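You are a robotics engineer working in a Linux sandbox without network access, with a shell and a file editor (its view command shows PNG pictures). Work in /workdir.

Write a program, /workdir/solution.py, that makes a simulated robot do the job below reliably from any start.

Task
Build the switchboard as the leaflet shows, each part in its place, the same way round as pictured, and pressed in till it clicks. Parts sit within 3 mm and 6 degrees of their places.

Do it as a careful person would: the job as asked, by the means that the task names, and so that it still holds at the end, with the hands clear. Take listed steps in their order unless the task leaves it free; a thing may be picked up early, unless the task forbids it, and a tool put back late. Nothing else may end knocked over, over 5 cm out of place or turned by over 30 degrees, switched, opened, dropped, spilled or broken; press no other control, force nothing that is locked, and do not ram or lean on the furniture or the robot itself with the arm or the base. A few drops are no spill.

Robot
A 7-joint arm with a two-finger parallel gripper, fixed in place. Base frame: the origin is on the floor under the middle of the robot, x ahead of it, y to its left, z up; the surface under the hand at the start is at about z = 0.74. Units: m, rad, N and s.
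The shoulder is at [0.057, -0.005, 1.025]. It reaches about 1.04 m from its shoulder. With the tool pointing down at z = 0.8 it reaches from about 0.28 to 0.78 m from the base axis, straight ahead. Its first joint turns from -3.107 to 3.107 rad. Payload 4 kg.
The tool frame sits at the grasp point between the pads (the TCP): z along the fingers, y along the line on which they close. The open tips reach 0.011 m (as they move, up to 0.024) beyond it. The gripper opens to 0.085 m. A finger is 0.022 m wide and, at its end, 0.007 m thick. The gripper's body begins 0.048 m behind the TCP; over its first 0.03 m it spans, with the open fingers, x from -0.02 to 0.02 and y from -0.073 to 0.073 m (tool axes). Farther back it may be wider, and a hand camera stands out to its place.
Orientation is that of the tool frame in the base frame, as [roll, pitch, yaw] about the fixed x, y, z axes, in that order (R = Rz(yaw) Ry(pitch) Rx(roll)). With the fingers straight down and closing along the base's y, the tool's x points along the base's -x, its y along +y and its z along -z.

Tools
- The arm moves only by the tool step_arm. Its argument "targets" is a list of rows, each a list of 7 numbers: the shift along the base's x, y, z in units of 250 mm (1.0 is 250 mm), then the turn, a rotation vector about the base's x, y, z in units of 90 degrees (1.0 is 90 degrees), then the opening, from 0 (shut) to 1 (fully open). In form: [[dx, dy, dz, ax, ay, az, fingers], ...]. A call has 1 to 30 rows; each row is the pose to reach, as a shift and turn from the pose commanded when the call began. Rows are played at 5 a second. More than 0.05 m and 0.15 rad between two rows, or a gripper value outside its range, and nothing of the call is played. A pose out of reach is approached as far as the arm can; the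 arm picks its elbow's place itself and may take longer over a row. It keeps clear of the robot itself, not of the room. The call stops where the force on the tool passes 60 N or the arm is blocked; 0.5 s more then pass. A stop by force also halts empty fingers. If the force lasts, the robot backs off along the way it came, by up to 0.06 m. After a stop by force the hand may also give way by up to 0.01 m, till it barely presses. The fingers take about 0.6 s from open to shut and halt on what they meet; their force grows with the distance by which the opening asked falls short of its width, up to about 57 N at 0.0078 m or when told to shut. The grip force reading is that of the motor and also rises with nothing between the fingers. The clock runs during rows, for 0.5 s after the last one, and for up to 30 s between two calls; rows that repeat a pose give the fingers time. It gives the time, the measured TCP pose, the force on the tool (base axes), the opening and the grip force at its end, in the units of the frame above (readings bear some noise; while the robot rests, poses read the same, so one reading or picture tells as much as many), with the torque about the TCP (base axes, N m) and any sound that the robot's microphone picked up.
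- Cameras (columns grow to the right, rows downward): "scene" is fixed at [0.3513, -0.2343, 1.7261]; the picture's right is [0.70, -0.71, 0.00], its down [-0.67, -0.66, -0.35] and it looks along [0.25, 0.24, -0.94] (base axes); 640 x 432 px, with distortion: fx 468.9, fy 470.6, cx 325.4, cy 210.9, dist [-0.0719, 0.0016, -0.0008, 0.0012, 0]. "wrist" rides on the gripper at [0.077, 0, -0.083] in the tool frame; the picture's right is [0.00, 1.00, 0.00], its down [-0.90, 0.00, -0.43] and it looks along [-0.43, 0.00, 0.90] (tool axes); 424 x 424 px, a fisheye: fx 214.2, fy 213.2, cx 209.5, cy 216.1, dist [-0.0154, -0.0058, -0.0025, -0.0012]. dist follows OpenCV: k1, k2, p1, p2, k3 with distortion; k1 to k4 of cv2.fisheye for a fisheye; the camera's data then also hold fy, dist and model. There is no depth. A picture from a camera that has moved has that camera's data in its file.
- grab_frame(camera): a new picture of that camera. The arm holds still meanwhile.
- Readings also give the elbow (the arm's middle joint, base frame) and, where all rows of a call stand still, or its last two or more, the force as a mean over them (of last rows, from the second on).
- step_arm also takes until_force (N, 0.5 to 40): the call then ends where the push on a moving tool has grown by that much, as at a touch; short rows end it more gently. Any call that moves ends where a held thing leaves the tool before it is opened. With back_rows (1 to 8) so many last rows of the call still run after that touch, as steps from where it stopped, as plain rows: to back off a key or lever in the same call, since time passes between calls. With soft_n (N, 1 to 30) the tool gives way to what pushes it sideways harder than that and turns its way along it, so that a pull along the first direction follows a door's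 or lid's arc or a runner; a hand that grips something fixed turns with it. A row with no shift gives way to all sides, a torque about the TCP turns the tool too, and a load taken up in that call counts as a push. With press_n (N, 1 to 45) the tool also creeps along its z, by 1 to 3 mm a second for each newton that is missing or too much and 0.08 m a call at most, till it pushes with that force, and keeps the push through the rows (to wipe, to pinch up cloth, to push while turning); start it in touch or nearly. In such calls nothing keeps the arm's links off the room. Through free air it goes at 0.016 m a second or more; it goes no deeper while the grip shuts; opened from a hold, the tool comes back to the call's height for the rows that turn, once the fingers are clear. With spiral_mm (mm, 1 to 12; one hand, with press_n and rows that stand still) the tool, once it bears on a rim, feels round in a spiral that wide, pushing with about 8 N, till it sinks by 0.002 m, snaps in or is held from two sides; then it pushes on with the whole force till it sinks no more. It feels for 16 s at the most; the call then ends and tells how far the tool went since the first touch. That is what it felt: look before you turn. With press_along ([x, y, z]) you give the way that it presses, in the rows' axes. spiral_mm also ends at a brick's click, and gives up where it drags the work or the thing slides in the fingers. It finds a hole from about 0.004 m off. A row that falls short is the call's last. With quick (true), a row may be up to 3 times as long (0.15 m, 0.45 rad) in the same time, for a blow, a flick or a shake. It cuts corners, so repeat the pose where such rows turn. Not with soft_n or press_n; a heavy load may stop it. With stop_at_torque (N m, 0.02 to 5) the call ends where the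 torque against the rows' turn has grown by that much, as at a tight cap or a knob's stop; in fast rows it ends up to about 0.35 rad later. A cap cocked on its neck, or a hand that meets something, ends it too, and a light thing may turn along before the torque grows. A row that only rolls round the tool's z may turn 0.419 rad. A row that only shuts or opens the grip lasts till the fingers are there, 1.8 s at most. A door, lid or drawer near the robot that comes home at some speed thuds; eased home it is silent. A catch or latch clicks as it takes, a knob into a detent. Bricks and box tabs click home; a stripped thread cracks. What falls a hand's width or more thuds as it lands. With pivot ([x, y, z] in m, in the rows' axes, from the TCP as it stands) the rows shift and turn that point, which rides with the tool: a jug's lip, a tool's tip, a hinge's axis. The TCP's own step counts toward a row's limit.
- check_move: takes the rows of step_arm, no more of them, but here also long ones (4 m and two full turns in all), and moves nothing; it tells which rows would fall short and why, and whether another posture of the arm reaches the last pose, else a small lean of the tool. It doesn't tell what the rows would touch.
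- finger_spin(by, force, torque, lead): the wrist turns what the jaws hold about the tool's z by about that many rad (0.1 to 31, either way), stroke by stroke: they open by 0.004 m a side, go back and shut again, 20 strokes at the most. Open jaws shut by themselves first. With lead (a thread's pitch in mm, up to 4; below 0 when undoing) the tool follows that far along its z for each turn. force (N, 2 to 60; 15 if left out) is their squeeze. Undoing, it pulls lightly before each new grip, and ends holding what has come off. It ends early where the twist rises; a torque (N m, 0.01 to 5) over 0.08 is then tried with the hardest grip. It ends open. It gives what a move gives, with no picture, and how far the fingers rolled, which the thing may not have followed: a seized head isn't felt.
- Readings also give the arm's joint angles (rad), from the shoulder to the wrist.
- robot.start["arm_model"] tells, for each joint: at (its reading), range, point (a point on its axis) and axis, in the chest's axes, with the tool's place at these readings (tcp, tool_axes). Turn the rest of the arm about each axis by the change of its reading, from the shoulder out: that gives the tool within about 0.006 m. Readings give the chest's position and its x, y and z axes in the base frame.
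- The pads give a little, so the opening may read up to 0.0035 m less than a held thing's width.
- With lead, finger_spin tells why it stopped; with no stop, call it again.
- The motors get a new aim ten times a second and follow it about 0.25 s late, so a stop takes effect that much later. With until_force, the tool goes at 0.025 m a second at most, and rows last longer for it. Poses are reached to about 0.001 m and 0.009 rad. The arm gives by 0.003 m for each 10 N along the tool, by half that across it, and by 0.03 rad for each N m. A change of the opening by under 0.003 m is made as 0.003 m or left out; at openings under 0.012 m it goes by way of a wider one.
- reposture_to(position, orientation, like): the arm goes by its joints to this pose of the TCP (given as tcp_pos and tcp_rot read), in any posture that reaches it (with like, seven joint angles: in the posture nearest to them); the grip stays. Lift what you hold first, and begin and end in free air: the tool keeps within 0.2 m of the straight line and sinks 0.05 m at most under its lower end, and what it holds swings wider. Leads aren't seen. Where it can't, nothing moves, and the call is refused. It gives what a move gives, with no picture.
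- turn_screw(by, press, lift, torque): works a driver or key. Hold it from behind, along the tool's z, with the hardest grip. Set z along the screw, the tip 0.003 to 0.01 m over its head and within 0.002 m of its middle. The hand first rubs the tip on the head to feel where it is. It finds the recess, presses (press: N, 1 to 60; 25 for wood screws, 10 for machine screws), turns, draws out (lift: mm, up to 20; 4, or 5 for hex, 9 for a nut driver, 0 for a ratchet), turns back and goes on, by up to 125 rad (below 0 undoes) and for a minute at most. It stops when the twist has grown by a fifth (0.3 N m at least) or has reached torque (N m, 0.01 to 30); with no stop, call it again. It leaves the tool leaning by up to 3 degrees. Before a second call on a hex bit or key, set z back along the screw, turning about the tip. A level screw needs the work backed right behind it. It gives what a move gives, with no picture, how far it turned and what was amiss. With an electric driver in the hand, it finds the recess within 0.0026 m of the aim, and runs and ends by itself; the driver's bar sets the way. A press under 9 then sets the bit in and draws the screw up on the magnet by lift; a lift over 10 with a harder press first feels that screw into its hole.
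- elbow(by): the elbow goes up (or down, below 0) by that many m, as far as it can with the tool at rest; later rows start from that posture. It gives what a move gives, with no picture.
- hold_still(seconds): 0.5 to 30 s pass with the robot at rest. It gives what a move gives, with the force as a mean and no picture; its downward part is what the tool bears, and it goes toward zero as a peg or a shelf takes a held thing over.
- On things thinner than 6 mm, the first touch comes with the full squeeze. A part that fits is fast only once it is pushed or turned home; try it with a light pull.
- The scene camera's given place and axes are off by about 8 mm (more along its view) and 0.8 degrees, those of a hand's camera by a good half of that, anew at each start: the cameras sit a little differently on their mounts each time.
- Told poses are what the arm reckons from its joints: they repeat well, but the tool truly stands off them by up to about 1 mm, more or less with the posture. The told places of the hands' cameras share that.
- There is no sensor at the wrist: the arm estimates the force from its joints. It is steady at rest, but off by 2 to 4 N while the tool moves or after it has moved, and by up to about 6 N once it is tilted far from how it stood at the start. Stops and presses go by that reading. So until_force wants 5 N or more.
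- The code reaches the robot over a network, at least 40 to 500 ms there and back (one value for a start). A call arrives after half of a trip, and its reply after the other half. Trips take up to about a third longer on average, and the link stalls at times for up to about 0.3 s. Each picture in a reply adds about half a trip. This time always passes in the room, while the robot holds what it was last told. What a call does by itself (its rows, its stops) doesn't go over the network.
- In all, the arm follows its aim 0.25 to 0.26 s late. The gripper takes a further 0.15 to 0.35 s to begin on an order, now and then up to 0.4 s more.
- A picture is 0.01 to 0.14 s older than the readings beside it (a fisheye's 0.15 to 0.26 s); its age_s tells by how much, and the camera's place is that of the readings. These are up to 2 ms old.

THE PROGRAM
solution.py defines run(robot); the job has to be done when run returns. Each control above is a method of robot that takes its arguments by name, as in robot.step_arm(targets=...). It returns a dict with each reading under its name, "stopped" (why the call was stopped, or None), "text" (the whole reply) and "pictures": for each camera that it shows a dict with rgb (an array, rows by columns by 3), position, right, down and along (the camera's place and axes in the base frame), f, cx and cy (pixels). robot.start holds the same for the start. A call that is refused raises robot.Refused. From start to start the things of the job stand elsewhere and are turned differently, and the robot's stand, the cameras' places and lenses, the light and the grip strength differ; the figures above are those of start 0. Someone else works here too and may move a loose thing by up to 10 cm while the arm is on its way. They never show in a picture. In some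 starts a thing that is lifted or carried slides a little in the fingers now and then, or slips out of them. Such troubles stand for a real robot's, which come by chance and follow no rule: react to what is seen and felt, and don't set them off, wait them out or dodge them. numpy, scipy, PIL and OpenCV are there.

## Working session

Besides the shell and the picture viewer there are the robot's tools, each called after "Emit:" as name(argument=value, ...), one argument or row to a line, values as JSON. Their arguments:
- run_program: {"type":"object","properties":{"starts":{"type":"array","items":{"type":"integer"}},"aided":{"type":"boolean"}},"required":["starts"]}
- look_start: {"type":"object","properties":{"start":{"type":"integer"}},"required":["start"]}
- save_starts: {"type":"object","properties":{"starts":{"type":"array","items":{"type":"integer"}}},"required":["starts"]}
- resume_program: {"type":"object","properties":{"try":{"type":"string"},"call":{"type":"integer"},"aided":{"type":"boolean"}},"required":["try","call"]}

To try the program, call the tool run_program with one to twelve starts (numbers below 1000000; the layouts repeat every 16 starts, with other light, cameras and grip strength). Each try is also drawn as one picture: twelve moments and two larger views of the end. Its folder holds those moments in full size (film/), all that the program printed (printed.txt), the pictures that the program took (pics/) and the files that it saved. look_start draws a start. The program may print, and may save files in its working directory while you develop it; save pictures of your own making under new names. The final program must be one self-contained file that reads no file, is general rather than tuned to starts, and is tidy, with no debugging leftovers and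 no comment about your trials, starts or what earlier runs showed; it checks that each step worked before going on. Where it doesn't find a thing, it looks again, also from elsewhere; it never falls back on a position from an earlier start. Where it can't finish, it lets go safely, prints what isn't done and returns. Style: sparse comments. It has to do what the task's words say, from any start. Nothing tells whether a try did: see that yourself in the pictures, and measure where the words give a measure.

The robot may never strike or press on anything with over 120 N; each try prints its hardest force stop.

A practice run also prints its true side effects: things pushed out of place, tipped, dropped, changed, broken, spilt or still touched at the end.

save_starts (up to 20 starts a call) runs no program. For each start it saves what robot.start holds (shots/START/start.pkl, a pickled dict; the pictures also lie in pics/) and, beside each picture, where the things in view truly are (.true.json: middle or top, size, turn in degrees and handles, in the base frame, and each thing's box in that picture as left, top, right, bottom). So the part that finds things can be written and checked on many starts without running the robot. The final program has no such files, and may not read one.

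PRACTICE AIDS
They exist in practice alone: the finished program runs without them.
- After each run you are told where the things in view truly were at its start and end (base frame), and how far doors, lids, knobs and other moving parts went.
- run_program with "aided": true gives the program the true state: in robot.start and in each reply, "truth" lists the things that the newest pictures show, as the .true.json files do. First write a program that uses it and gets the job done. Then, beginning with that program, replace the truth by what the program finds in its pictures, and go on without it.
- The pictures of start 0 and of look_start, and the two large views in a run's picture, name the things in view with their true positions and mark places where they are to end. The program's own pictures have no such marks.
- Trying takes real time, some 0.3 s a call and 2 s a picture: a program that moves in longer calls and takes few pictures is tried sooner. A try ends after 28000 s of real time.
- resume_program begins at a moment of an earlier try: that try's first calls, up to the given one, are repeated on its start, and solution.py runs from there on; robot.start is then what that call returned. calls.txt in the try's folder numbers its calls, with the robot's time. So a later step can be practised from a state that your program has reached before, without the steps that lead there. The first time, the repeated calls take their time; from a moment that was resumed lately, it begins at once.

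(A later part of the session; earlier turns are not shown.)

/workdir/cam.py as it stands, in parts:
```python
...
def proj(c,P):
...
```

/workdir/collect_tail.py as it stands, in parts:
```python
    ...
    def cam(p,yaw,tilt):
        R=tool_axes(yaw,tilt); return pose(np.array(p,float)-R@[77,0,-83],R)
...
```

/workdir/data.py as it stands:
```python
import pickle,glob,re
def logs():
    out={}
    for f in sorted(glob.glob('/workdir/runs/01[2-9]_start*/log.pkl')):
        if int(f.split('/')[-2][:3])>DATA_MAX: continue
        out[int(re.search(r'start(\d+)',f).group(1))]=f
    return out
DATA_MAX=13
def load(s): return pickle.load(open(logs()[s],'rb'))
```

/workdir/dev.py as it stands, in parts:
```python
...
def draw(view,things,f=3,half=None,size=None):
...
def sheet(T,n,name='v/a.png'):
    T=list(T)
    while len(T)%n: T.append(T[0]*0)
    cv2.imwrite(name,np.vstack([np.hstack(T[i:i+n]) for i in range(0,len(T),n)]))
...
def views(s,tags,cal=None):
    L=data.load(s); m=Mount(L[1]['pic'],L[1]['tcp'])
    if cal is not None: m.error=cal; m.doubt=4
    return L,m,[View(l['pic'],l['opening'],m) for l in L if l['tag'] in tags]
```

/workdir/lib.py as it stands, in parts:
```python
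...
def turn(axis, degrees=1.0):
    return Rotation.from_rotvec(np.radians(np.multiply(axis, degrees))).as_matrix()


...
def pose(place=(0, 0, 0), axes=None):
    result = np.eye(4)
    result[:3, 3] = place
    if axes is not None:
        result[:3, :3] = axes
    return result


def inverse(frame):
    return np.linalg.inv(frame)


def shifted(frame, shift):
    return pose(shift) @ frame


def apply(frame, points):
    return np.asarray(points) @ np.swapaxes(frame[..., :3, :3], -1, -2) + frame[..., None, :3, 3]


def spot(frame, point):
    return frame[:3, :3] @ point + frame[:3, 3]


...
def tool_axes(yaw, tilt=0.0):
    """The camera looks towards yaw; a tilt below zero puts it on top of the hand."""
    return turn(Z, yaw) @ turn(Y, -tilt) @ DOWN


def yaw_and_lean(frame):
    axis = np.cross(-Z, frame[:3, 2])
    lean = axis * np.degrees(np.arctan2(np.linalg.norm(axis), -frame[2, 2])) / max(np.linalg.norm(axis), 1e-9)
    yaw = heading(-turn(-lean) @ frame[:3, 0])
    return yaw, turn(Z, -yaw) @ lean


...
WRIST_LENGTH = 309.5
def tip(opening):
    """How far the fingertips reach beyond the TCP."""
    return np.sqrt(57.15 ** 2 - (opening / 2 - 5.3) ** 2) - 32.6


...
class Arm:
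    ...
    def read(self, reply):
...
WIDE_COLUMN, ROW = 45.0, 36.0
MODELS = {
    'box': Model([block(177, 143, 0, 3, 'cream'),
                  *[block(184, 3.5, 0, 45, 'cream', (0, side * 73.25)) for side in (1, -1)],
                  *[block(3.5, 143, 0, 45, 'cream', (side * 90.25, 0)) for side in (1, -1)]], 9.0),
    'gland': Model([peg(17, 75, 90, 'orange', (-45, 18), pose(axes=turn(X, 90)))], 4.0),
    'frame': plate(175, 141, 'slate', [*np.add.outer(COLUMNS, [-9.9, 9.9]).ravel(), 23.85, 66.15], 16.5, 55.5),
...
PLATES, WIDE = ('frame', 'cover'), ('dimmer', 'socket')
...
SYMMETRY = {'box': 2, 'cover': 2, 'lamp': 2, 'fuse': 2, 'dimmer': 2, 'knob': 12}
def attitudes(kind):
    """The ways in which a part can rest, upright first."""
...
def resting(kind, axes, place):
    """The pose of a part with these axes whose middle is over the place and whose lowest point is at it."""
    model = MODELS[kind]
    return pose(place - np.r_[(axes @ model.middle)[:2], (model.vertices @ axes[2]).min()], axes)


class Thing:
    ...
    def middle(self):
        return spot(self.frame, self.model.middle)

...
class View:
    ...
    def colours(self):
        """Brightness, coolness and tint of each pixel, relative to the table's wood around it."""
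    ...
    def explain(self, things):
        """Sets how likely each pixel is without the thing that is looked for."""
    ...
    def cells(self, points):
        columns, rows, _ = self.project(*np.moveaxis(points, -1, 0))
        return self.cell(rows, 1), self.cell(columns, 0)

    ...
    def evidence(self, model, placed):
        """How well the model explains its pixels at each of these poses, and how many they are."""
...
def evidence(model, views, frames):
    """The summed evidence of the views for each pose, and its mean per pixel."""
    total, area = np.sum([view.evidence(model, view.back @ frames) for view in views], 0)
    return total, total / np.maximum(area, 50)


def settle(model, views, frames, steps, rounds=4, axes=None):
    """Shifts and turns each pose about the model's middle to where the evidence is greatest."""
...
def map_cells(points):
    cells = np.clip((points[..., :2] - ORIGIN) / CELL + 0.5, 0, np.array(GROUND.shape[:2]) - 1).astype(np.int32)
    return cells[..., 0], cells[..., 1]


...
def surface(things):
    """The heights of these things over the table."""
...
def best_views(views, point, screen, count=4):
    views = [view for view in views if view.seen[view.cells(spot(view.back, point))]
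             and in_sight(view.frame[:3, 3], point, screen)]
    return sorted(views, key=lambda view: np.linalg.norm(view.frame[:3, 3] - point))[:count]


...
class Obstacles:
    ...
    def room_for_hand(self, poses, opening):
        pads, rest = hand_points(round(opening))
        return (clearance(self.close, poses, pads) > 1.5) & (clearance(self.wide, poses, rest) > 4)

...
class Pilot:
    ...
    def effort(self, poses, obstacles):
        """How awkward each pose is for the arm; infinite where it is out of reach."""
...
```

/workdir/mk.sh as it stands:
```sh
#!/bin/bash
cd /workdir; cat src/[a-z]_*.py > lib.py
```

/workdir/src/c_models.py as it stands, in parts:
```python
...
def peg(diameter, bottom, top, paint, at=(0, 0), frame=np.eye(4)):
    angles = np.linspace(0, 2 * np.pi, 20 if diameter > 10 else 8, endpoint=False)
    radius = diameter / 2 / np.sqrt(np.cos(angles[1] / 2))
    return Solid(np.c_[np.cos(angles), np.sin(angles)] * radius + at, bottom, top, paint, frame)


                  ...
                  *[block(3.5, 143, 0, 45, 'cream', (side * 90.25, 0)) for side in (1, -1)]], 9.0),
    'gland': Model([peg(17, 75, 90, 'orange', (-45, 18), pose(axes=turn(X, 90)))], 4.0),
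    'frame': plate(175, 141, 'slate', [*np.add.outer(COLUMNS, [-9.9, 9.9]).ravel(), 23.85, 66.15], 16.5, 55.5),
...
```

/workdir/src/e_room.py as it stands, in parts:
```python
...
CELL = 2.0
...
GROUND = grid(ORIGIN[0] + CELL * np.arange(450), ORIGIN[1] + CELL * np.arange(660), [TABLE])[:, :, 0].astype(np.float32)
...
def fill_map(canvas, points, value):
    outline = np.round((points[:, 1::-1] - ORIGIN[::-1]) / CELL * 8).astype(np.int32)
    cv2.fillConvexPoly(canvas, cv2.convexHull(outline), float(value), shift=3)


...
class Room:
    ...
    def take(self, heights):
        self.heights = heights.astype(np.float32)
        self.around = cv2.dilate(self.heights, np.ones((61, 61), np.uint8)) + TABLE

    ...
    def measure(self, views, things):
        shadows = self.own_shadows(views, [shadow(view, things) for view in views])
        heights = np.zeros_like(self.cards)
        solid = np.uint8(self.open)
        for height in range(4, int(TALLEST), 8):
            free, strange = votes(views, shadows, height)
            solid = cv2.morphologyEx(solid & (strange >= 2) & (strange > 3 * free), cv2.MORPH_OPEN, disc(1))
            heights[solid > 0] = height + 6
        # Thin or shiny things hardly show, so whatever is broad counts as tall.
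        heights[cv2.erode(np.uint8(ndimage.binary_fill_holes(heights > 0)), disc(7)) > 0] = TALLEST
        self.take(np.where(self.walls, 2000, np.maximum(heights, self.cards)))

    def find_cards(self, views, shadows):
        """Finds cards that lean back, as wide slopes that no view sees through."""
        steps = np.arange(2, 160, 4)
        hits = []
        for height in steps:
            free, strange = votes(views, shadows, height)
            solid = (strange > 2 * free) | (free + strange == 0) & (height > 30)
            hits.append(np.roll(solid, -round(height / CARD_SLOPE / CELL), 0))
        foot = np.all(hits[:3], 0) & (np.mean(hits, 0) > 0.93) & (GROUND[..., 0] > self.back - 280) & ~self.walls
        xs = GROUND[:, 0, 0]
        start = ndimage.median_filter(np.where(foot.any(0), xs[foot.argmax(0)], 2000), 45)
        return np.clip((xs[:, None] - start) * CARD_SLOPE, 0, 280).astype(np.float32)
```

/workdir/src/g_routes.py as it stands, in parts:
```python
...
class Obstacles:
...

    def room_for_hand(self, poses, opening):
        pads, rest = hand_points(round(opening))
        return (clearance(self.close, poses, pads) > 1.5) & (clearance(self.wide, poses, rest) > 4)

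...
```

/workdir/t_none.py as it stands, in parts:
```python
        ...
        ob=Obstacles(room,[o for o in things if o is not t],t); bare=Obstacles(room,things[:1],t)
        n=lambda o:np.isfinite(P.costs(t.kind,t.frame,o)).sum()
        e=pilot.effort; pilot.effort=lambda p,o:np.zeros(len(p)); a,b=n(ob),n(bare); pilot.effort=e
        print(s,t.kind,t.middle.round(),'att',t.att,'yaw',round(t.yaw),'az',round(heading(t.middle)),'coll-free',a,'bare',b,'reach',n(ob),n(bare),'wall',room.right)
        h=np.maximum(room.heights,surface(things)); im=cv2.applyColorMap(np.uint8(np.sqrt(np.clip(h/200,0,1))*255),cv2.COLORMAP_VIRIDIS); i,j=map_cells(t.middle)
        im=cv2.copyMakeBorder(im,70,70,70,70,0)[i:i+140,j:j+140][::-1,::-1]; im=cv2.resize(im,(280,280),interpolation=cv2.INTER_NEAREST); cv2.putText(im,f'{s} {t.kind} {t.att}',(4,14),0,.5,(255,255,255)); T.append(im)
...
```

View /workdir/v/a.png

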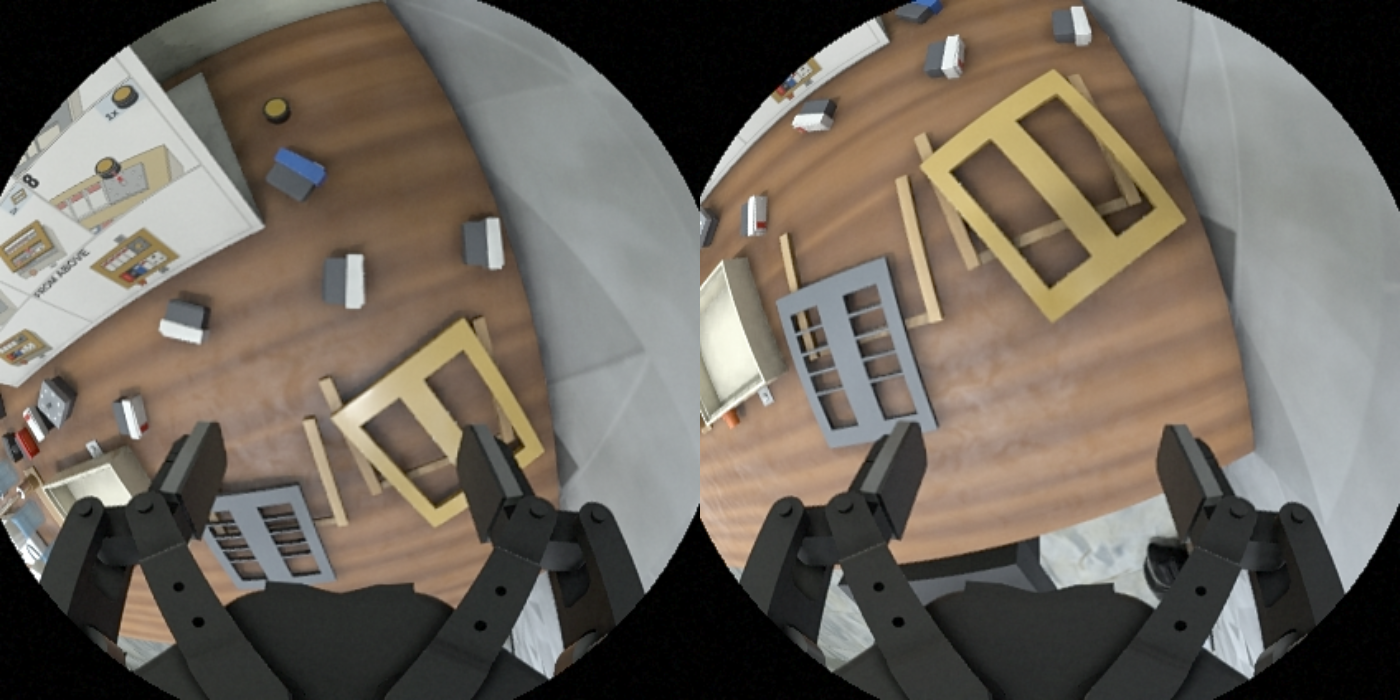

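```bash
cd /workdir && cat > src/h_grips.py <<'E'


# ---------------------------------------------------------------- choosing grips

class Grip:
    """A pose of the tool in a part's frame: the pads close across a point and reach a depth beyond it."""

    def __init__(self, point, across, approach, depth, width, spare, cost, fits=False):
        self.tool = pose(np.add(point, (depth - tip(width)) * approach), np.c_[np.cross(across, approach), across, approach])
        self.width, self.opening, self.cost, self.fits = width, width + spare, cost, fits


@cache
def grips(kind):
    """Grips on opposite faces of a part; those with which it can be put in its place fit."""
    if kind in PLATES:
        width, depth, columns = (33.0, 3.0, [1]) if kind == 'frame' else (25.8, 0.5, [1, -1])
        return [Grip((WIDE_COLUMN * column, 0, 4), side * Y, -Z, depth, width, 13, 0, True) for column in columns for side in (1, -1)]
    if kind == 'knob':
        pinches = [((0, 0, 8), turn(Z, angle) @ Y, -Z, 24.0, 0) for angle in range(0, 180, 30)] + [((0, 0, 7.5), Z, X, 15.0, 2)]
        depths = 4, 1
    else:
        pinches = [((0, 0, 26), Y, -Z, 44.3, 0), ((0, 0, 26), X, -Z, 44.3 if kind in WIDE else 21.7, 1)]
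        pinches += [((0, 0, 17), Z, X, 34.0, 2)] * (kind != 'dimmer')
        depths = 8, 5, 2.5, 0
    return [Grip(point, side * across, turn(across, angle) @ approach, depth, width, spare,
                 cost + 0.25 * max(5 - depth, 0) + (spare < 10) * 2, cost == 0 and angle == 0 and depth in (4, 5))
            for point, across, approach, width, cost in pinches for side in (1, -1)
            for angle in range(0, 360, 10) for depth in depths for spare in (14, 7)]


def skew_grips(thing):
    """Grips from any side, which only serve to carry a part as it lies."""
    model, result = thing.model, []
    for yaw, tilt, roll in product(range(0, 360, 10), range(-55, 56, 10), (0, -12, 12)):
        side, across, approach = (thing.frame[:3, :3].T @ tool_axes(yaw, tilt) @ turn(X, roll)).T
        skew = np.degrees(np.arccos(min(np.abs(across).max(), 1))) * (thing.kind != 'knob') + abs(roll)
        reach = model.vertices @ across
        point = model.middle + ((reach.max() + reach.min()) / 2 - model.middle @ across) * across
        for depth, shift in product((4, 0, -4), (0, -6, 6)):
            cost = 3 + (skew / 12) ** 2 + (4 - depth) / 3 + abs(shift) / 4
            result.append(Grip(point + shift * side, across, approach, depth, 2 * round(np.ptp(reach) / 2), 9, cost))
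    return result


def backed_off(grasp, share=1.0):
    """A pose on the way by which the hand comes to a grasp and leaves it."""
    up = Z - grasp[..., :3, 1] * grasp[..., 2:3, 1]
    result = grasp.copy()
    result[..., :3, 3] += share * (45 * up - 25 * grasp[..., :3, 2])
    return result


class Planner:
    """Chains grips and resting poses on a free spot of the table till a part can be put in its place."""

    def __init__(self, pilot):
        self.pilot = pilot
        self.failed = []

    def costs(self, options, frame, obstacles, choice=True):
        """The cost of each grip on a part at this pose; infinite where the hand doesn't get there."""
        grasps = frame @ np.array([grip.tool for grip in options])
        lean = np.degrees(np.arccos(np.clip(-grasps[:, 2, 2], -1, 1)))
        costs = np.array([grip.cost for grip in options]) + (lean / 30) ** 2
        stretch = np.linalg.norm(grasps[:, :3, 3] - WRIST_LENGTH * grasps[:, :3, 2] - self.pilot.kinematics.points[1], axis=1)
        usable = (lean < 57) & (np.abs(grasps[:, 2, 1]) < 0.5) & (stretch < 750) & choice
        sizes = np.array([(grip.width, grip.opening) for grip in options])
        for share, column in (0, 1), (0, 0), (0.15, 1), (0.35, 1), (0.65, 1), (1, 1):
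            for size in set(sizes[usable, column]):
                group = np.nonzero(usable & (sizes[:, column] == size))[0]
                usable[group] = obstacles.room_for_hand(backed_off(grasps[group], share), size)
        if usable.any():
            ends = np.vstack([grasps[usable], backed_off(grasps[usable])])
            costs[usable] += self.pilot.effort(ends, obstacles).reshape(2, -1).max(0)
        for grasp in self.failed:
            costs += 6 * ((np.linalg.norm(grasps[:, :3, 3] - grasp[:3, 3], axis=1) < 15)
                          & (np.einsum('nab,ab->n', grasps[:, :3, :3], grasp[:3, :3]) > 2.9))
        return np.where(usable, costs, np.inf)

    def free_spot(self, obstacles):
        """A clear spot of the table before the box."""
        free = cv2.distanceTransform(np.uint8((obstacles.heights < 3) & obstacles.room.open), cv2.DIST_L2, 3) * CELL
        reach = np.hypot(GROUND[..., 0], GROUND[..., 1])
        merit = (np.minimum(free, 65) - 0.08 * np.linalg.norm(GROUND - spot(self.pilot.box, [0, -150, 0]), axis=2)
                 - np.maximum(400 - reach, 0) - np.maximum(reach - 620, 0))
        return GROUND[np.unravel_index(merit.argmax(), merit.shape)].astype(float)

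    def resting_poses(self, kind, ways, obstacles):
        place = self.free_spot(obstacles)
        return [resting(kind, turn(Z, yaw) @ axes, place) for axes in ways for yaw in range(0, 360, 45)]

    def plan(self, thing, seat, obstacles):
        """The next grip, the pose to bring the part to, and whether that is its place; or None."""
        kind, options = thing.kind, grips(thing.kind)
        here = self.costs(options, thing.frame, obstacles)
        count = SYMMETRY.get(kind, 1)
        seats = [seat @ pose(axes=turn(Z, 360 * i / count)) for i in range(count)]
        bare = Obstacles(obstacles.room, [])
        fitting = np.array([grip.fits for grip in options])
        last = np.array([self.costs(options, frame, bare, fitting) for frame in seats])
        # The camera sees most of the board from its sides, and keeps clear of things on the left from the right.
        last += [[1 - (frame @ grip.tool)[1, 0] ** 2 + 0.3 * (frame @ grip.tool)[1, 0] if grip.fits else 0 for grip in options]
                 for frame in seats]
        if np.isfinite(here + last).any():
            goal, best = np.unravel_index((here + last).argmin(), last.shape)
            return options[best], seats[goal], True
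        if kind in PLATES:
            return None
        if np.isinf(here).all():
            return self.fetch(thing, obstacles)
        rests = self.resting_poses(kind, attitudes(kind)[:3], obstacles)
        roomy = np.array([grip.opening - grip.width > 10 or np.isfinite(cost) for grip, cost in zip(options, here)])
        there = np.array([self.costs(options, frame, obstacles, roomy) for frame in rests])
        onward = last.min(0)
        for _ in range(3):
            through = there + (there + onward).min(1)[:, None] + 10
            onward = np.minimum(onward, through.min(0))
        goal, best = np.unravel_index((here + through).argmin(), through.shape)
        return (options[best], rests[goal], False) if np.isfinite(here[best] + through[goal, best]) else self.fetch(thing, obstacles)

    def fetch(self, thing, obstacles):
        """A plan that brings a part to a free spot as it lies."""
        options = grips(thing.kind) + skew_grips(thing)
        here = self.costs(options, thing.frame, obstacles)
        rests = self.resting_poses(thing.kind, [thing.frame[:3, :3]], obstacles)
        total = here + [self.costs(options, frame, obstacles, here < here.min() + 2) for frame in rests]
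        goal, best = np.unravel_index(total.argmin(), total.shape)
        return (options[best], rests[goal], False) if np.isfinite(total.min()) else None
E
python - <<'E'
import re
p='/workdir/src/e_room.py'; s=open(p).read()
s=s.replace("""        start = ndimage.median_filter(np.where(foot.any(0), xs[foot.argmax(0)], 2000), 45)
""","""        start = ndimage.median_filter(np.where(foot.any(0), xs[foot.argmax(0)], 2000), 45)
        start = ndimage.maximum_filter(start, 11)
""")
open(p,'w').write(s)
p='/workdir/t_none.py'; s=open(p).read()
a=s.index("        n=lambda o"); b=s.index("        h=np.maximum")
s=s[:a]+"""        t0=time.time(); msg=''
        for o in ob,bare:
            pl=P.fetch(t,o)
            if pl:
                g=pl[0]; G=t.frame@g.tool; y,l=yaw_and_lean(G); msg+=f' cost {g.cost:.1f} yaw {y:.0f} lean {l.round()} w {g.width} z {G[2,3]:.0f}'; break
            msg+=' NONE'
        print(s,t.kind,t.middle.round(),'att',t.att,'yaw',round(t.yaw),msg,round(time.time()-t0,1))
"""+s[b:]
open(p,'w').write(s)
E
./mk.sh; rm rooms.pkl; python t_none.py
```

```text
16 switch [799. 324. 751.] att 2 yaw -60  cost 5.2 yaw -160 lean [-0. 25.  0.] w 42 z 771 0.9
16 switch [ 867. -223.  751.] att 2 yaw -70  cost 4.5 yaw 20 lean [ -0. -35.   0.] w 36 z 770 0.7
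42 switch [624. 315. 751.] att 2 yaw 102  cost 8.2 yaw 90 lean [ 0. -5.  0.] w 48 z 775 0.8
42 switch [ 899. -206.  751.] att 1 yaw -8  cost 9.6 yaw 20 lean [ -0. -45.   0.] w 52 z 765 0.6
19 switch [ 706. -421.  751.] att 2 yaw 71  cost 5.5 yaw -90 lean [ -0. -25.   0.] w 50 z 766 0.7
19 knob [ 890. -300.  748.] att 0 yaw -72  NONE NONE 1.2
27 switch [760.   8. 751.] att 2 yaw -178  cost 3.2 yaw -178 lean [ 0. 14.  0.] w 44.3 z 773 0.8
34 switch [664. 127. 757.] att 0 yaw 9  cost 6.3 yaw 180 lean [ 0. -5.  0.] w 48 z 783 0.8
37 fuse [ 797. -192.  751.] att 1 yaw 141  cost 4.0 yaw 40 lean [ -0. -15.   0.] w 40 z 769 0.9
23 dimmer [ 867. -313.  761.] att 0 yaw -20  cost 15.4 yaw 20 lean [  0. -45.   0.] w 62 z 774 0.6
29 dimmer [ 807. -407.  761.] att 0 yaw 1  cost 5.5 yaw -70 lean [ -0. -35.   0.] w 56 z 774 0.8
29 knob [ 848. -312.  748.] att 0 yaw 139  cost 5.7 yaw 10 lean [ -0. -35.   0.] w 24 z 771 0.7
36 switch [673. 208. 751.] att 2 yaw 25  cost 3.2 yaw -160 lean [ 0. -5.  0.] w 46 z 768 0.9
36 switch [ 877. -303.  751.] att 2 yaw -12  NONE NONE 1.1
38 switch [ 885. -308.  751.] att 2 yaw 135  NONE NONE 1.1
38 knob [ 878. -374.  748.] att 0 yaw 135  cost 5.7 yaw 0 lean [ -0. -45.   0.] w 24 z 767 0.7
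40 switch [ 870. -215.  751.] att 2 yaw -72  cost 3.2 yaw 17 lean [  5. -30.   0.] w 34.0 z 771 0.7
47 switch [691. 301. 751.] att 2 yaw -106  cost 4.9 yaw 170 lean [-0.  5.  0.] w 38 z 770 1.0
47 switch [850. 308. 751.] att 1 yaw 79  NONE NONE 1.1
```

```bash
cd /workdir && python - <<'E'
p='/workdir/src/h_grips.py'; s=open(p).read()
s=s.replace('''def backed_off(''','''def touches(thing):
    """Poses of the shut fingers with their lowest point on top of a part."""
    top = spot(inverse(thing.frame), np.r_[thing.middle[:2], thing.top])
    result = []
    for yaw, tilt, roll in product(range(0, 360, 15), range(-50, 51, 10), range(-40, 41, 10)):
        axes = tool_axes(yaw, tilt) @ turn(X, roll)
        side, across, approach = (thing.frame[:3, :3].T @ axes).T
        lift = np.sign(axes[2].round(2))
        result.append(Grip(top + 11 * lift[0] * side + 7 * lift[1] * across, across, approach, 0, 0, 0, 0))
    return result


def backed_off(''')
s=s.replace("costs = np.array([grip.cost for grip in options]) + (lean / 30) ** 2","costs = np.array([grip.cost for grip in options]) + (lean / 30) ** 2 + np.maximum(-grasps[:, 2, 0], 0)")
s=s.replace("usable = (lean < 57) & (np.abs(grasps[:, 2, 1]) < 0.5) & (stretch < 750) & choice\n        sizes = np.array([(grip.width, grip.opening) for grip in options])",
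"sizes = np.array([(grip.width, grip.opening) for grip in options])\n        usable = (lean < 57) & ((np.abs(grasps[:, 2, 1]) < 0.5) | (sizes[:, 0] == 0)) & (stretch < 750) & choice")
s=s.replace('''    def free_spot(self, obstacles):
        """A clear spot of the table before the box."""
        free = cv2.distanceTransform(np.uint8((obstacles.heights < 3) & obstacles.room.open), cv2.DIST_L2, 3) * CELL
        reach = np.hypot(GROUND[..., 0], GROUND[..., 1])
        merit = (np.minimum(free, 65) -''','''    def free_spot(self, obstacles):
        """A clear spot of the table before the box."""
        reach = np.hypot(GROUND[..., 0], GROUND[..., 1])
        merit = (np.minimum(obstacles.elbow_room(3), 65) -''')
s=s.replace("if np.isfinite(total.min()) else None\n","if np.isfinite(total.min()) else self.drag(thing, obstacles)\n")
s+='''
    def drag(self, thing, obstacles):
        """A plan that slides a part into the open under a fingertip."""
        options = touches(thing)
        here = self.costs(options, thing.frame, obstacles)
        shifts = np.array([turn(Z, angle) @ X * length for angle in range(0, 360, 15) for length in (40, 70, 100)])
        ends = thing.middle + shifts
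        merits = (np.minimum(obstacles.elbow_room(60), 110) + np.minimum(obstacles.elbow_room(3), 50))[map_cells(ends)]
        merits -= 0.6 * np.maximum(np.hypot(ends[:, 0], ends[:, 1]) - 720, 0)
        core = apply(thing.frame, 0.85 * thing.model.points + 0.15 * thing.model.middle)
        for shift in shifts[np.argsort(-merits)[:36]]:
            if np.isfinite(here.min()) and not obstacles.heights[map_cells(np.linspace(core, core + shift, 10))].any():
                total = here
                for share in 0.3, 0.6, 1:
                    total = total + self.costs(options, shifted(thing.frame, share * shift), obstacles, np.isfinite(total))
                if np.isfinite(total.min()):
                    return options[total.argmin()], shifted(thing.frame, shift), False
        return None
'''
open(p,'w').write(s)
p='/workdir/src/g_routes.py'; s=open(p).read()
s=s.replace('''    def room_for_hand(''','''    def elbow_room(self, height):
        """For each spot: how far it is to anything of this height, or to the table's edge."""
        return cv2.distanceTransform(np.uint8((self.heights < height) & self.room.open), cv2.DIST_L2, 3) * CELL

    def room_for_hand(''')
open(p,'w').write(s)
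p='/workdir/t_none.py'; s=open(p).read()
s=s.replace("z {G[2,3]:.0f}'","z {G[2,3]:.0f} to {pl[1][:2,3].round()}'")
open(p,'w').write(s)
E
./mk.sh; python t_none.py
```

```text
16 switch [799. 324. 751.] att 2 yaw -60  cost 5.2 yaw -160 lean [-0. 25.  0.] w 42 z 771 to [407. 193.] 1.0
16 switch [ 867. -223.  751.] att 2 yaw -70  cost 4.5 yaw 20 lean [ -0. -35.   0.] w 36 z 770 to [438. 195.] 0.7
42 switch [624. 315. 751.] att 2 yaw 102  cost 8.2 yaw 90 lean [ 0. -5.  0.] w 48 z 775 to [405. 211.] 0.8
42 switch [ 899. -206.  751.] att 1 yaw -8  cost 9.6 yaw 20 lean [ -0. -45.   0.] w 52 z 765 to [422. 219.] 0.6
19 switch [ 706. -421.  751.] att 2 yaw 71  cost 5.5 yaw -90 lean [ -0. -25.   0.] w 50 z 766 to [438.  98.] 0.8
19 knob [ 890. -300.  748.] att 0 yaw -72  cost 0.0 yaw -49 lean [ 36. -32.   0.] w 0 z 781 to [ 804. -350.] 0.8
27 switch [760.   8. 751.] att 2 yaw -178  cost 3.2 yaw -178 lean [ 0. 14.  0.] w 44.3 z 773 to [407. 216.] 0.9
34 switch [664. 127. 757.] att 0 yaw 9  cost 6.3 yaw 180 lean [ 0. -5.  0.] w 48 z 783 to [422. 204.] 0.9
37 fuse [ 797. -192.  751.] att 1 yaw 141  cost 4.0 yaw -140 lean [ 0. 15.  0.] w 40 z 769 to [411. 191.] 1.0
23 dimmer [ 867. -313.  761.] att 0 yaw -20  cost 15.4 yaw 20 lean [  0. -45.   0.] w 62 z 774 to [422. 104.] 0.7
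29 dimmer [ 807. -407.  761.] att 0 yaw 1  cost 5.5 yaw -70 lean [ -0. -35.   0.] w 56 z 774 to [422. 104.] 0.8
29 knob [ 848. -312.  748.] att 0 yaw 139  cost 5.7 yaw 10 lean [ -0. -35.   0.] w 24 z 771 to [422. 104.] 0.7
36 switch [673. 208. 751.] att 2 yaw 25  cost 3.2 yaw -160 lean [ 0. -5.  0.] w 46 z 768 to [436. 107.] 1.0
36 switch [ 877. -303.  751.] att 2 yaw -12  cost 0.0 yaw 110 lean [-29.  21.   0.] w 0 z 789 to [ 807. -356.] 0.8
38 switch [ 885. -308.  751.] att 2 yaw 135  cost 0.0 yaw 140 lean [-18.  31.   0.] w 0 z 790 to [ 786. -346.] 0.9
38 knob [ 878. -374.  748.] att 0 yaw 135  cost 5.7 yaw 150 lean [-0. 35.  0.] w 24 z 771 to [422. 104.] 0.7
40 switch [ 870. -215.  751.] att 2 yaw -72  cost 3.2 yaw -163 lean [-5. 30.  0.] w 34.0 z 771 to [428. 220.] 0.7
47 switch [691. 301. 751.] att 2 yaw -106  cost 4.9 yaw 170 lean [-0.  5.  0.] w 38 z 770 to [437. 210.] 1.1
47 switch [850. 308. 751.] att 1 yaw 79  cost 0.0 yaw -109 lean [19. 20.  0.] w 0 z 790 to [760. 341.] 0.8
```

```bash
cd /workdir && python - <<'E'
from dev import *
import cam
cal=pickle.load(open('cal.pkl','rb'))
for s in list(data.logs())[:15:2]:
    L,m,V=views(s,['calib','hub'],cal[s][0]); B=cal[s][1]
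    for v in V: v.explain([Thing('box',B)])
    fr=np.array([B,B@pose(axes=turn(Z,180))])
    r=evidence(MODELS['gland'],V,fr); f,b=settle(MODELS['gland'],V,fr[:1],[3,3,3,0,0,0])
    print(s,r[0].round(),r[1].round(2),(inverse(B)@f[0])[:3,3].round(1),b.round())
T=[]
for s in range(16):
    c=cam.start(s)['pictures']['scene']
    import json,glob
    tr=json.load(open(glob.glob(f'shots/{s}/pics/*scene*.true.json')[0]))
    tr=tr if isinstance(tr,list) else list(tr.values())[0]
    l=[t for t in tr if 'leaflet' in t['name']]
    y=l[0]['centre'][1] if l else 0.06
    u,v=np.meshgrid(np.linspace(0.21,-0.21,380),np.linspace(0.265,0,270))
    P=np.stack([0.79+v/1.54,y+u,0.74+v],-1); uv=cam.proj(c,P).astype(np.float32)
    im=cv2.remap(c['rgb'],uv[...,0],uv[...,1],cv2.INTER_CUBIC).astype(float); im=im/np.percentile(im,90,axis=(0,1))*230
    T.append(np.clip(im[...,::-1],0,255).astype(np.uint8))
sheet(T,4)
E
```

```text
16 [ -506. -1377.] [-0.55 -1.  ] [ 0.  -6.4  5.4] [-296.]
34 [ -477. -1273.] [-0.54 -0.98] [-0.4 -5.6  5.9] [-258.]
17 [ -520. -1393.] [-0.54 -1.  ] [-0. -6.  7.] [-267.]
23 [ -473. -1376.] [-0.5 -1. ] [-0.4 -6.7  6.4] [-246.]
29 [ -502. -1268.] [-0.54 -1.  ] [ 0.  -6.   5.1] [-271.]
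38 [ -735. -1483.] [-0.6 -1. ] [-0.7 -6.   8.5] [-281.]
42 [ -827. -1440.] [-0.66 -1.  ] [-0.8 -6.8  6. ] [-447.]
47 [ -592. -1382.] [-0.58 -1.  ] [ 0.  -6.   4.8] [-320.]Traceback (most recent call last):
  File "<stdin>", line 16, in <module>
TypeError: 'float' object is not iterable
```

View /workdir/v/a.png

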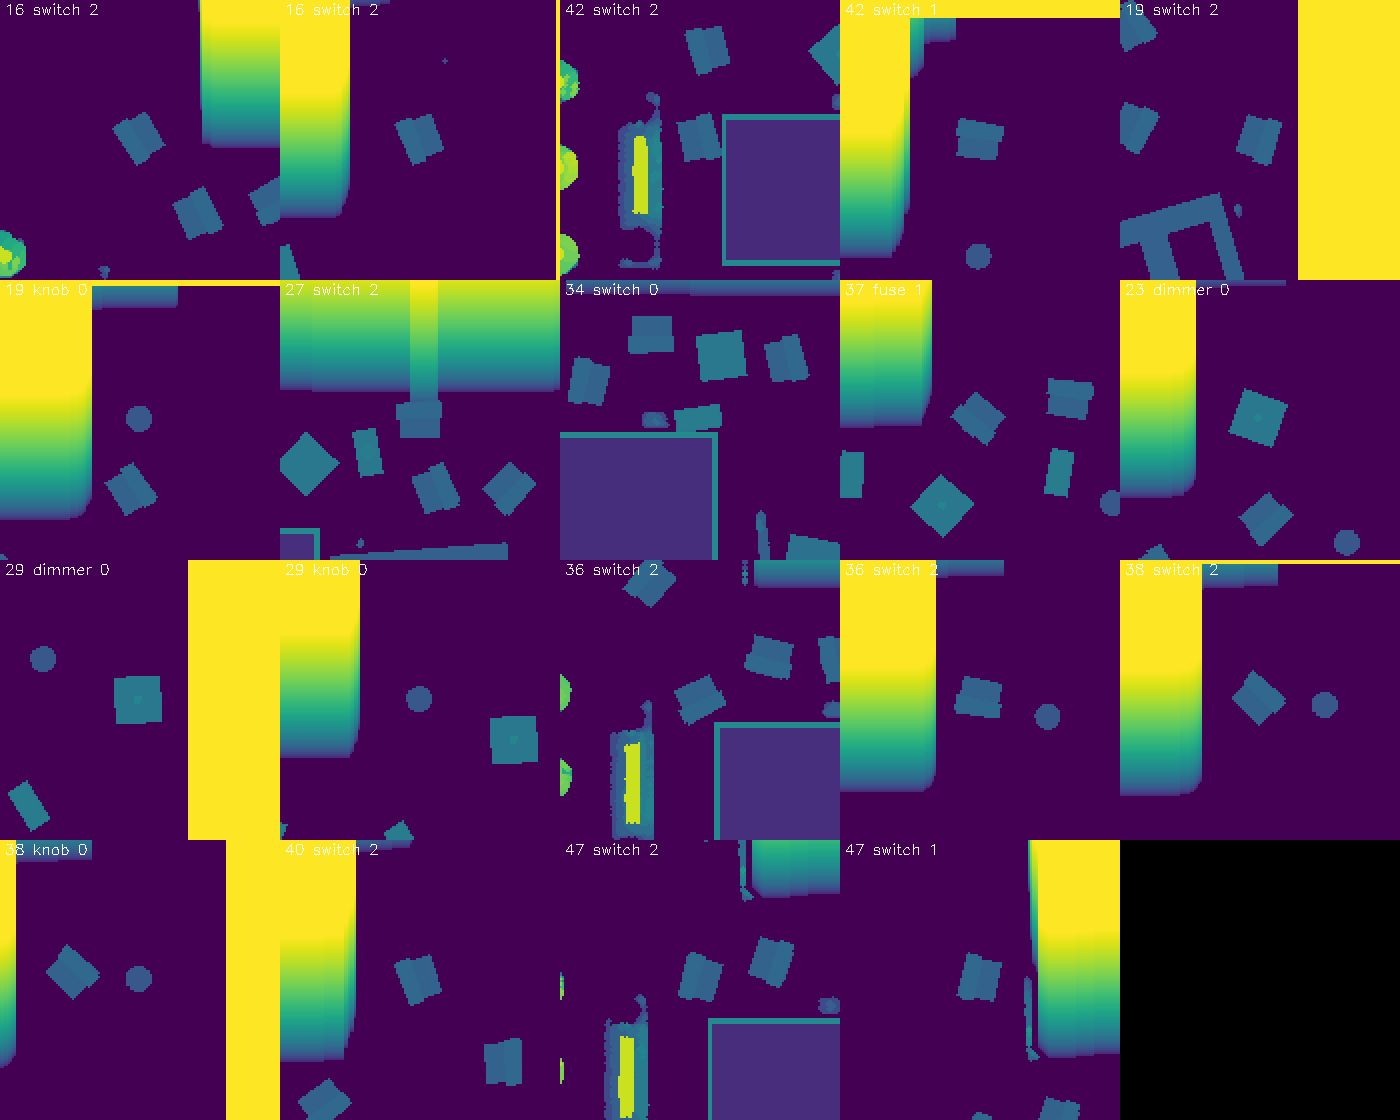

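```bash
cd /workdir && python - <<'E'
from dev import *
import cam
cal=pickle.load(open('cal.pkl','rb'))
T=[]
for s in range(16):
    c=cam.start(s)['pictures']['scene']
    import json,glob
    tr=json.load(open(glob.glob(f'shots/{s}/pics/*scene*.true.json')[0]))
    tr=[v for v in tr.values() if isinstance(v,list)][0] if isinstance(tr,dict) else tr
    l=[t for t in tr if 'leaflet' in t['name']]
    y=l[0]['centre'][1] if l else 0.06
    u,v=np.meshgrid(np.linspace(0.21,-0.21,380),np.linspace(0.265,0,270))
    P=np.stack([0.79+v/1.54,y+u,0.74+v],-1); uv=cam.proj(c,P).astype(np.float32)
    im=cv2.remap(c['rgb'],uv[...,0],uv[...,1],cv2.INTER_CUBIC).astype(float); im=im/np.percentile(im,90,axis=(0,1))*230
    T.append(np.clip(im[...,::-1],0,255).astype(np.uint8))
sheet(T,4)
L,m,V=views(16,['calib','near'],cal[16][0]); g=Thing('gland',cal[16][1])
sheet([draw(v,[g],4,130) for v in V],5,'v/b.png')
RM=pickle.load(open('rooms.pkl','rb'))
for s,r in RM.items():
    ys=GROUND[0,:,1][r.cards[int((850-160)/2)]>0]; ys=ys[ys<cal[s][1][1,3]+110]; print(s,(np.array([ys.min(),ys.max()])-round(cal[s][1][1,3],-1)),end=';')
E
```

```text
16 [-352.   62.];27 [-350.   62.];34 [-354.   60.];37 [-344.   70.];17 [-350.   62.];19 [-352.   60.];23 [-350.   62.];25 [-354.   62.];29 [-352.   62.];36 [-358.   54.];38 [-350.   60.];40 [-352.   62.];42 [-336.   84.];44 [-350.   60.];47 [-356.   48.];
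```

View /workdir/v/a.png

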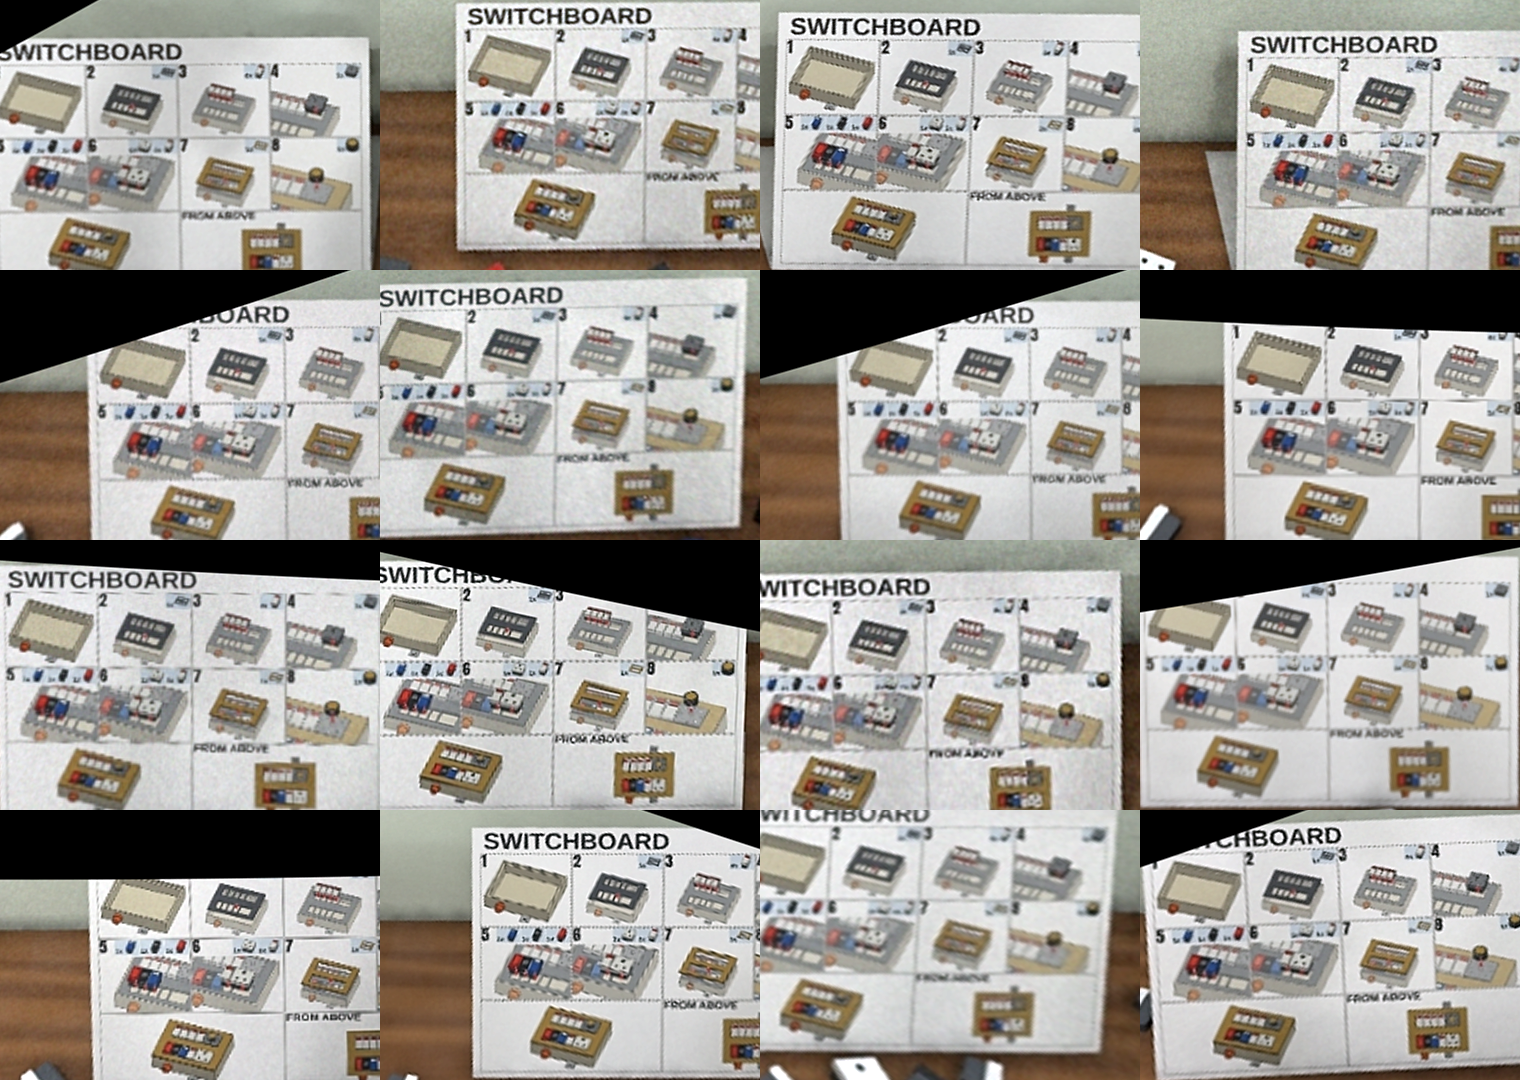

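View /workdir/v/b.png

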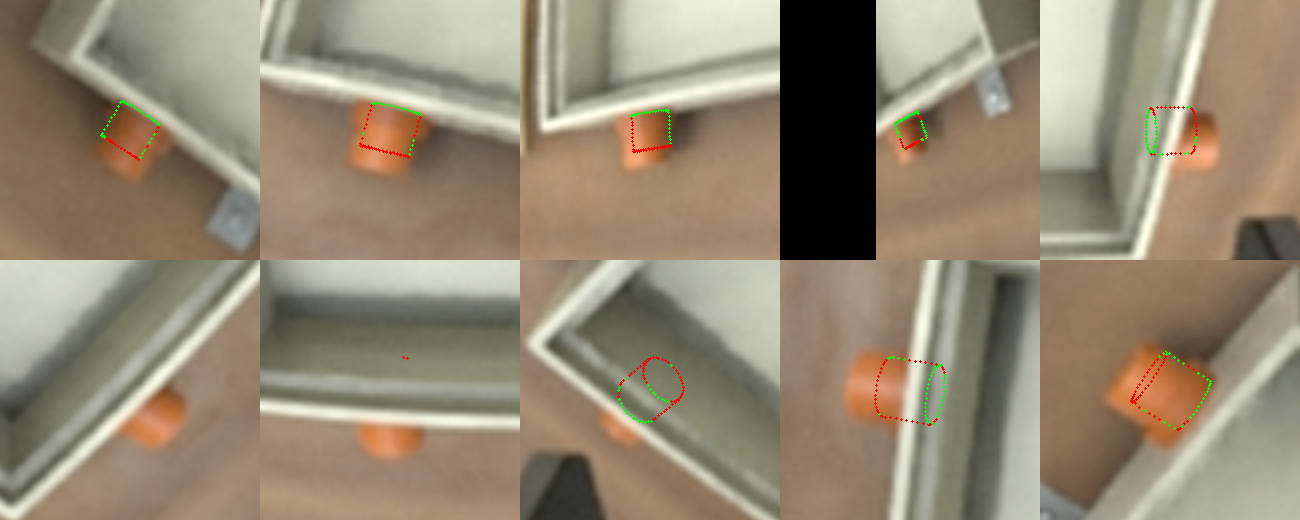

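```bash
cd /workdir && python - <<'E'
p='/workdir/src/e_room.py'; s=open(p).read()
s=s.replace("        start = ndimage.maximum_filter(start, 11)\n","")
s=s.replace("""        self.take(np.where(self.walls, 2000, np.maximum(heights, self.cards)))
""","""        hidden = np.zeros_like(heights)
        for plate in (thing for thing in things if thing.kind in PLATES):
            fill_map(hidden, apply(plate.frame, plate.model.vertices), 10)
        self.take(np.where(self.walls, 2000, np.max([heights, hidden, self.cards], 0)))
""")
open(p,'w').write(s)
p='/workdir/src/c_models.py'; s=open(p).read()
s=s.replace("peg(17, 75, 90, 'orange', (-45, 18)","peg(19, 75, 95, 'orange', (-45, 21)")
open(p,'w').write(s)
E
./mk.sh; rm rooms.pkl; python t_none.py | grep -E "NONE|w 0"; python - <<'E'
from dev import *
cal=pickle.load(open('cal.pkl','rb'))
for s in list(data.logs())[:15:2]:
    L,m,V=views(s,['calib','hub','near','far'],cal[s][0]); B=Thing('box',cal[s][1]); out=[]
    for v in V: v.explain([B])
    for a in 0,180:
        g=Thing('gland',B.frame@pose(axes=turn(Z,a))); near=best_views(V,g.middle,surface([B]))
        out.append((len(near),evidence(g.model,near,g.frame[None])[1][0].round(2)))
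        if a==0:
            v=near[0]; c=v.colours()[v.cells(spot(v.back,g.middle))]
    print(s,out,c)
E
```

```text
42 switch [ 899. -206.  751.] att 1 yaw -8  cost 0.0 yaw -168 lean [ 9. 30.  0.] w 0 z 790 to [ 795. -254.] 0.9
19 knob [ 890. -300.  748.] att 0 yaw -72  cost 0.0 yaw 127 lean [-38.  22.   0.] w 0 z 780 to [ 856. -320.] 1.0
23 dimmer [ 867. -313.  761.] att 0 yaw -20  cost 0.0 yaw 78 lean [-30.  10.   0.] w 0 z 808 to [ 817. -363.] 1.1
36 switch [ 877. -303.  751.] att 2 yaw -12  cost 0.0 yaw 90 lean [-30.   0.   0.] w 0 z 787 to [ 807. -356.] 0.8
38 switch [ 885. -308.  751.] att 2 yaw 135  cost 0.0 yaw 110 lean [-29.  21.   0.] w 0 z 789 to [ 786. -346.] 0.9
47 switch [850. 308. 751.] att 1 yaw 79  cost 0.0 yaw -139 lean [19. 20.  0.] w 0 z 790 to [760. 341.] 0.9
16 [(4, np.float32(-0.29)), (4, np.float32(-1.0))] [ 0.18 -0.62  0.08]
34 [(4, np.float32(-0.21)), (4, np.float32(-0.96))] [ 0.18 -0.64  0.06]
17 [(4, np.float32(-0.23)), (4, np.float32(-1.0))] [ 0.14 -0.63  0.08]
23 [(4, np.float32(-0.21)), (4, np.float32(-1.0))] [ 0.1  -0.62  0.11]
29 [(4, np.float32(-0.24)), (4, np.float32(-1.0))] [ 0.16 -0.55  0.11]
38 [(4, np.float32(-0.2)), (4, np.float32(-1.0))] [ 0.1  -0.59  0.12]
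42 [(4, np.float32(-0.29)), (4, np.float32(-1.0))] [ 0.11 -0.63  0.07]
47 [(4, np.float32(-0.25)), (4, np.float32(-1.0))] [ 0.1  -0.73  0.01]
```

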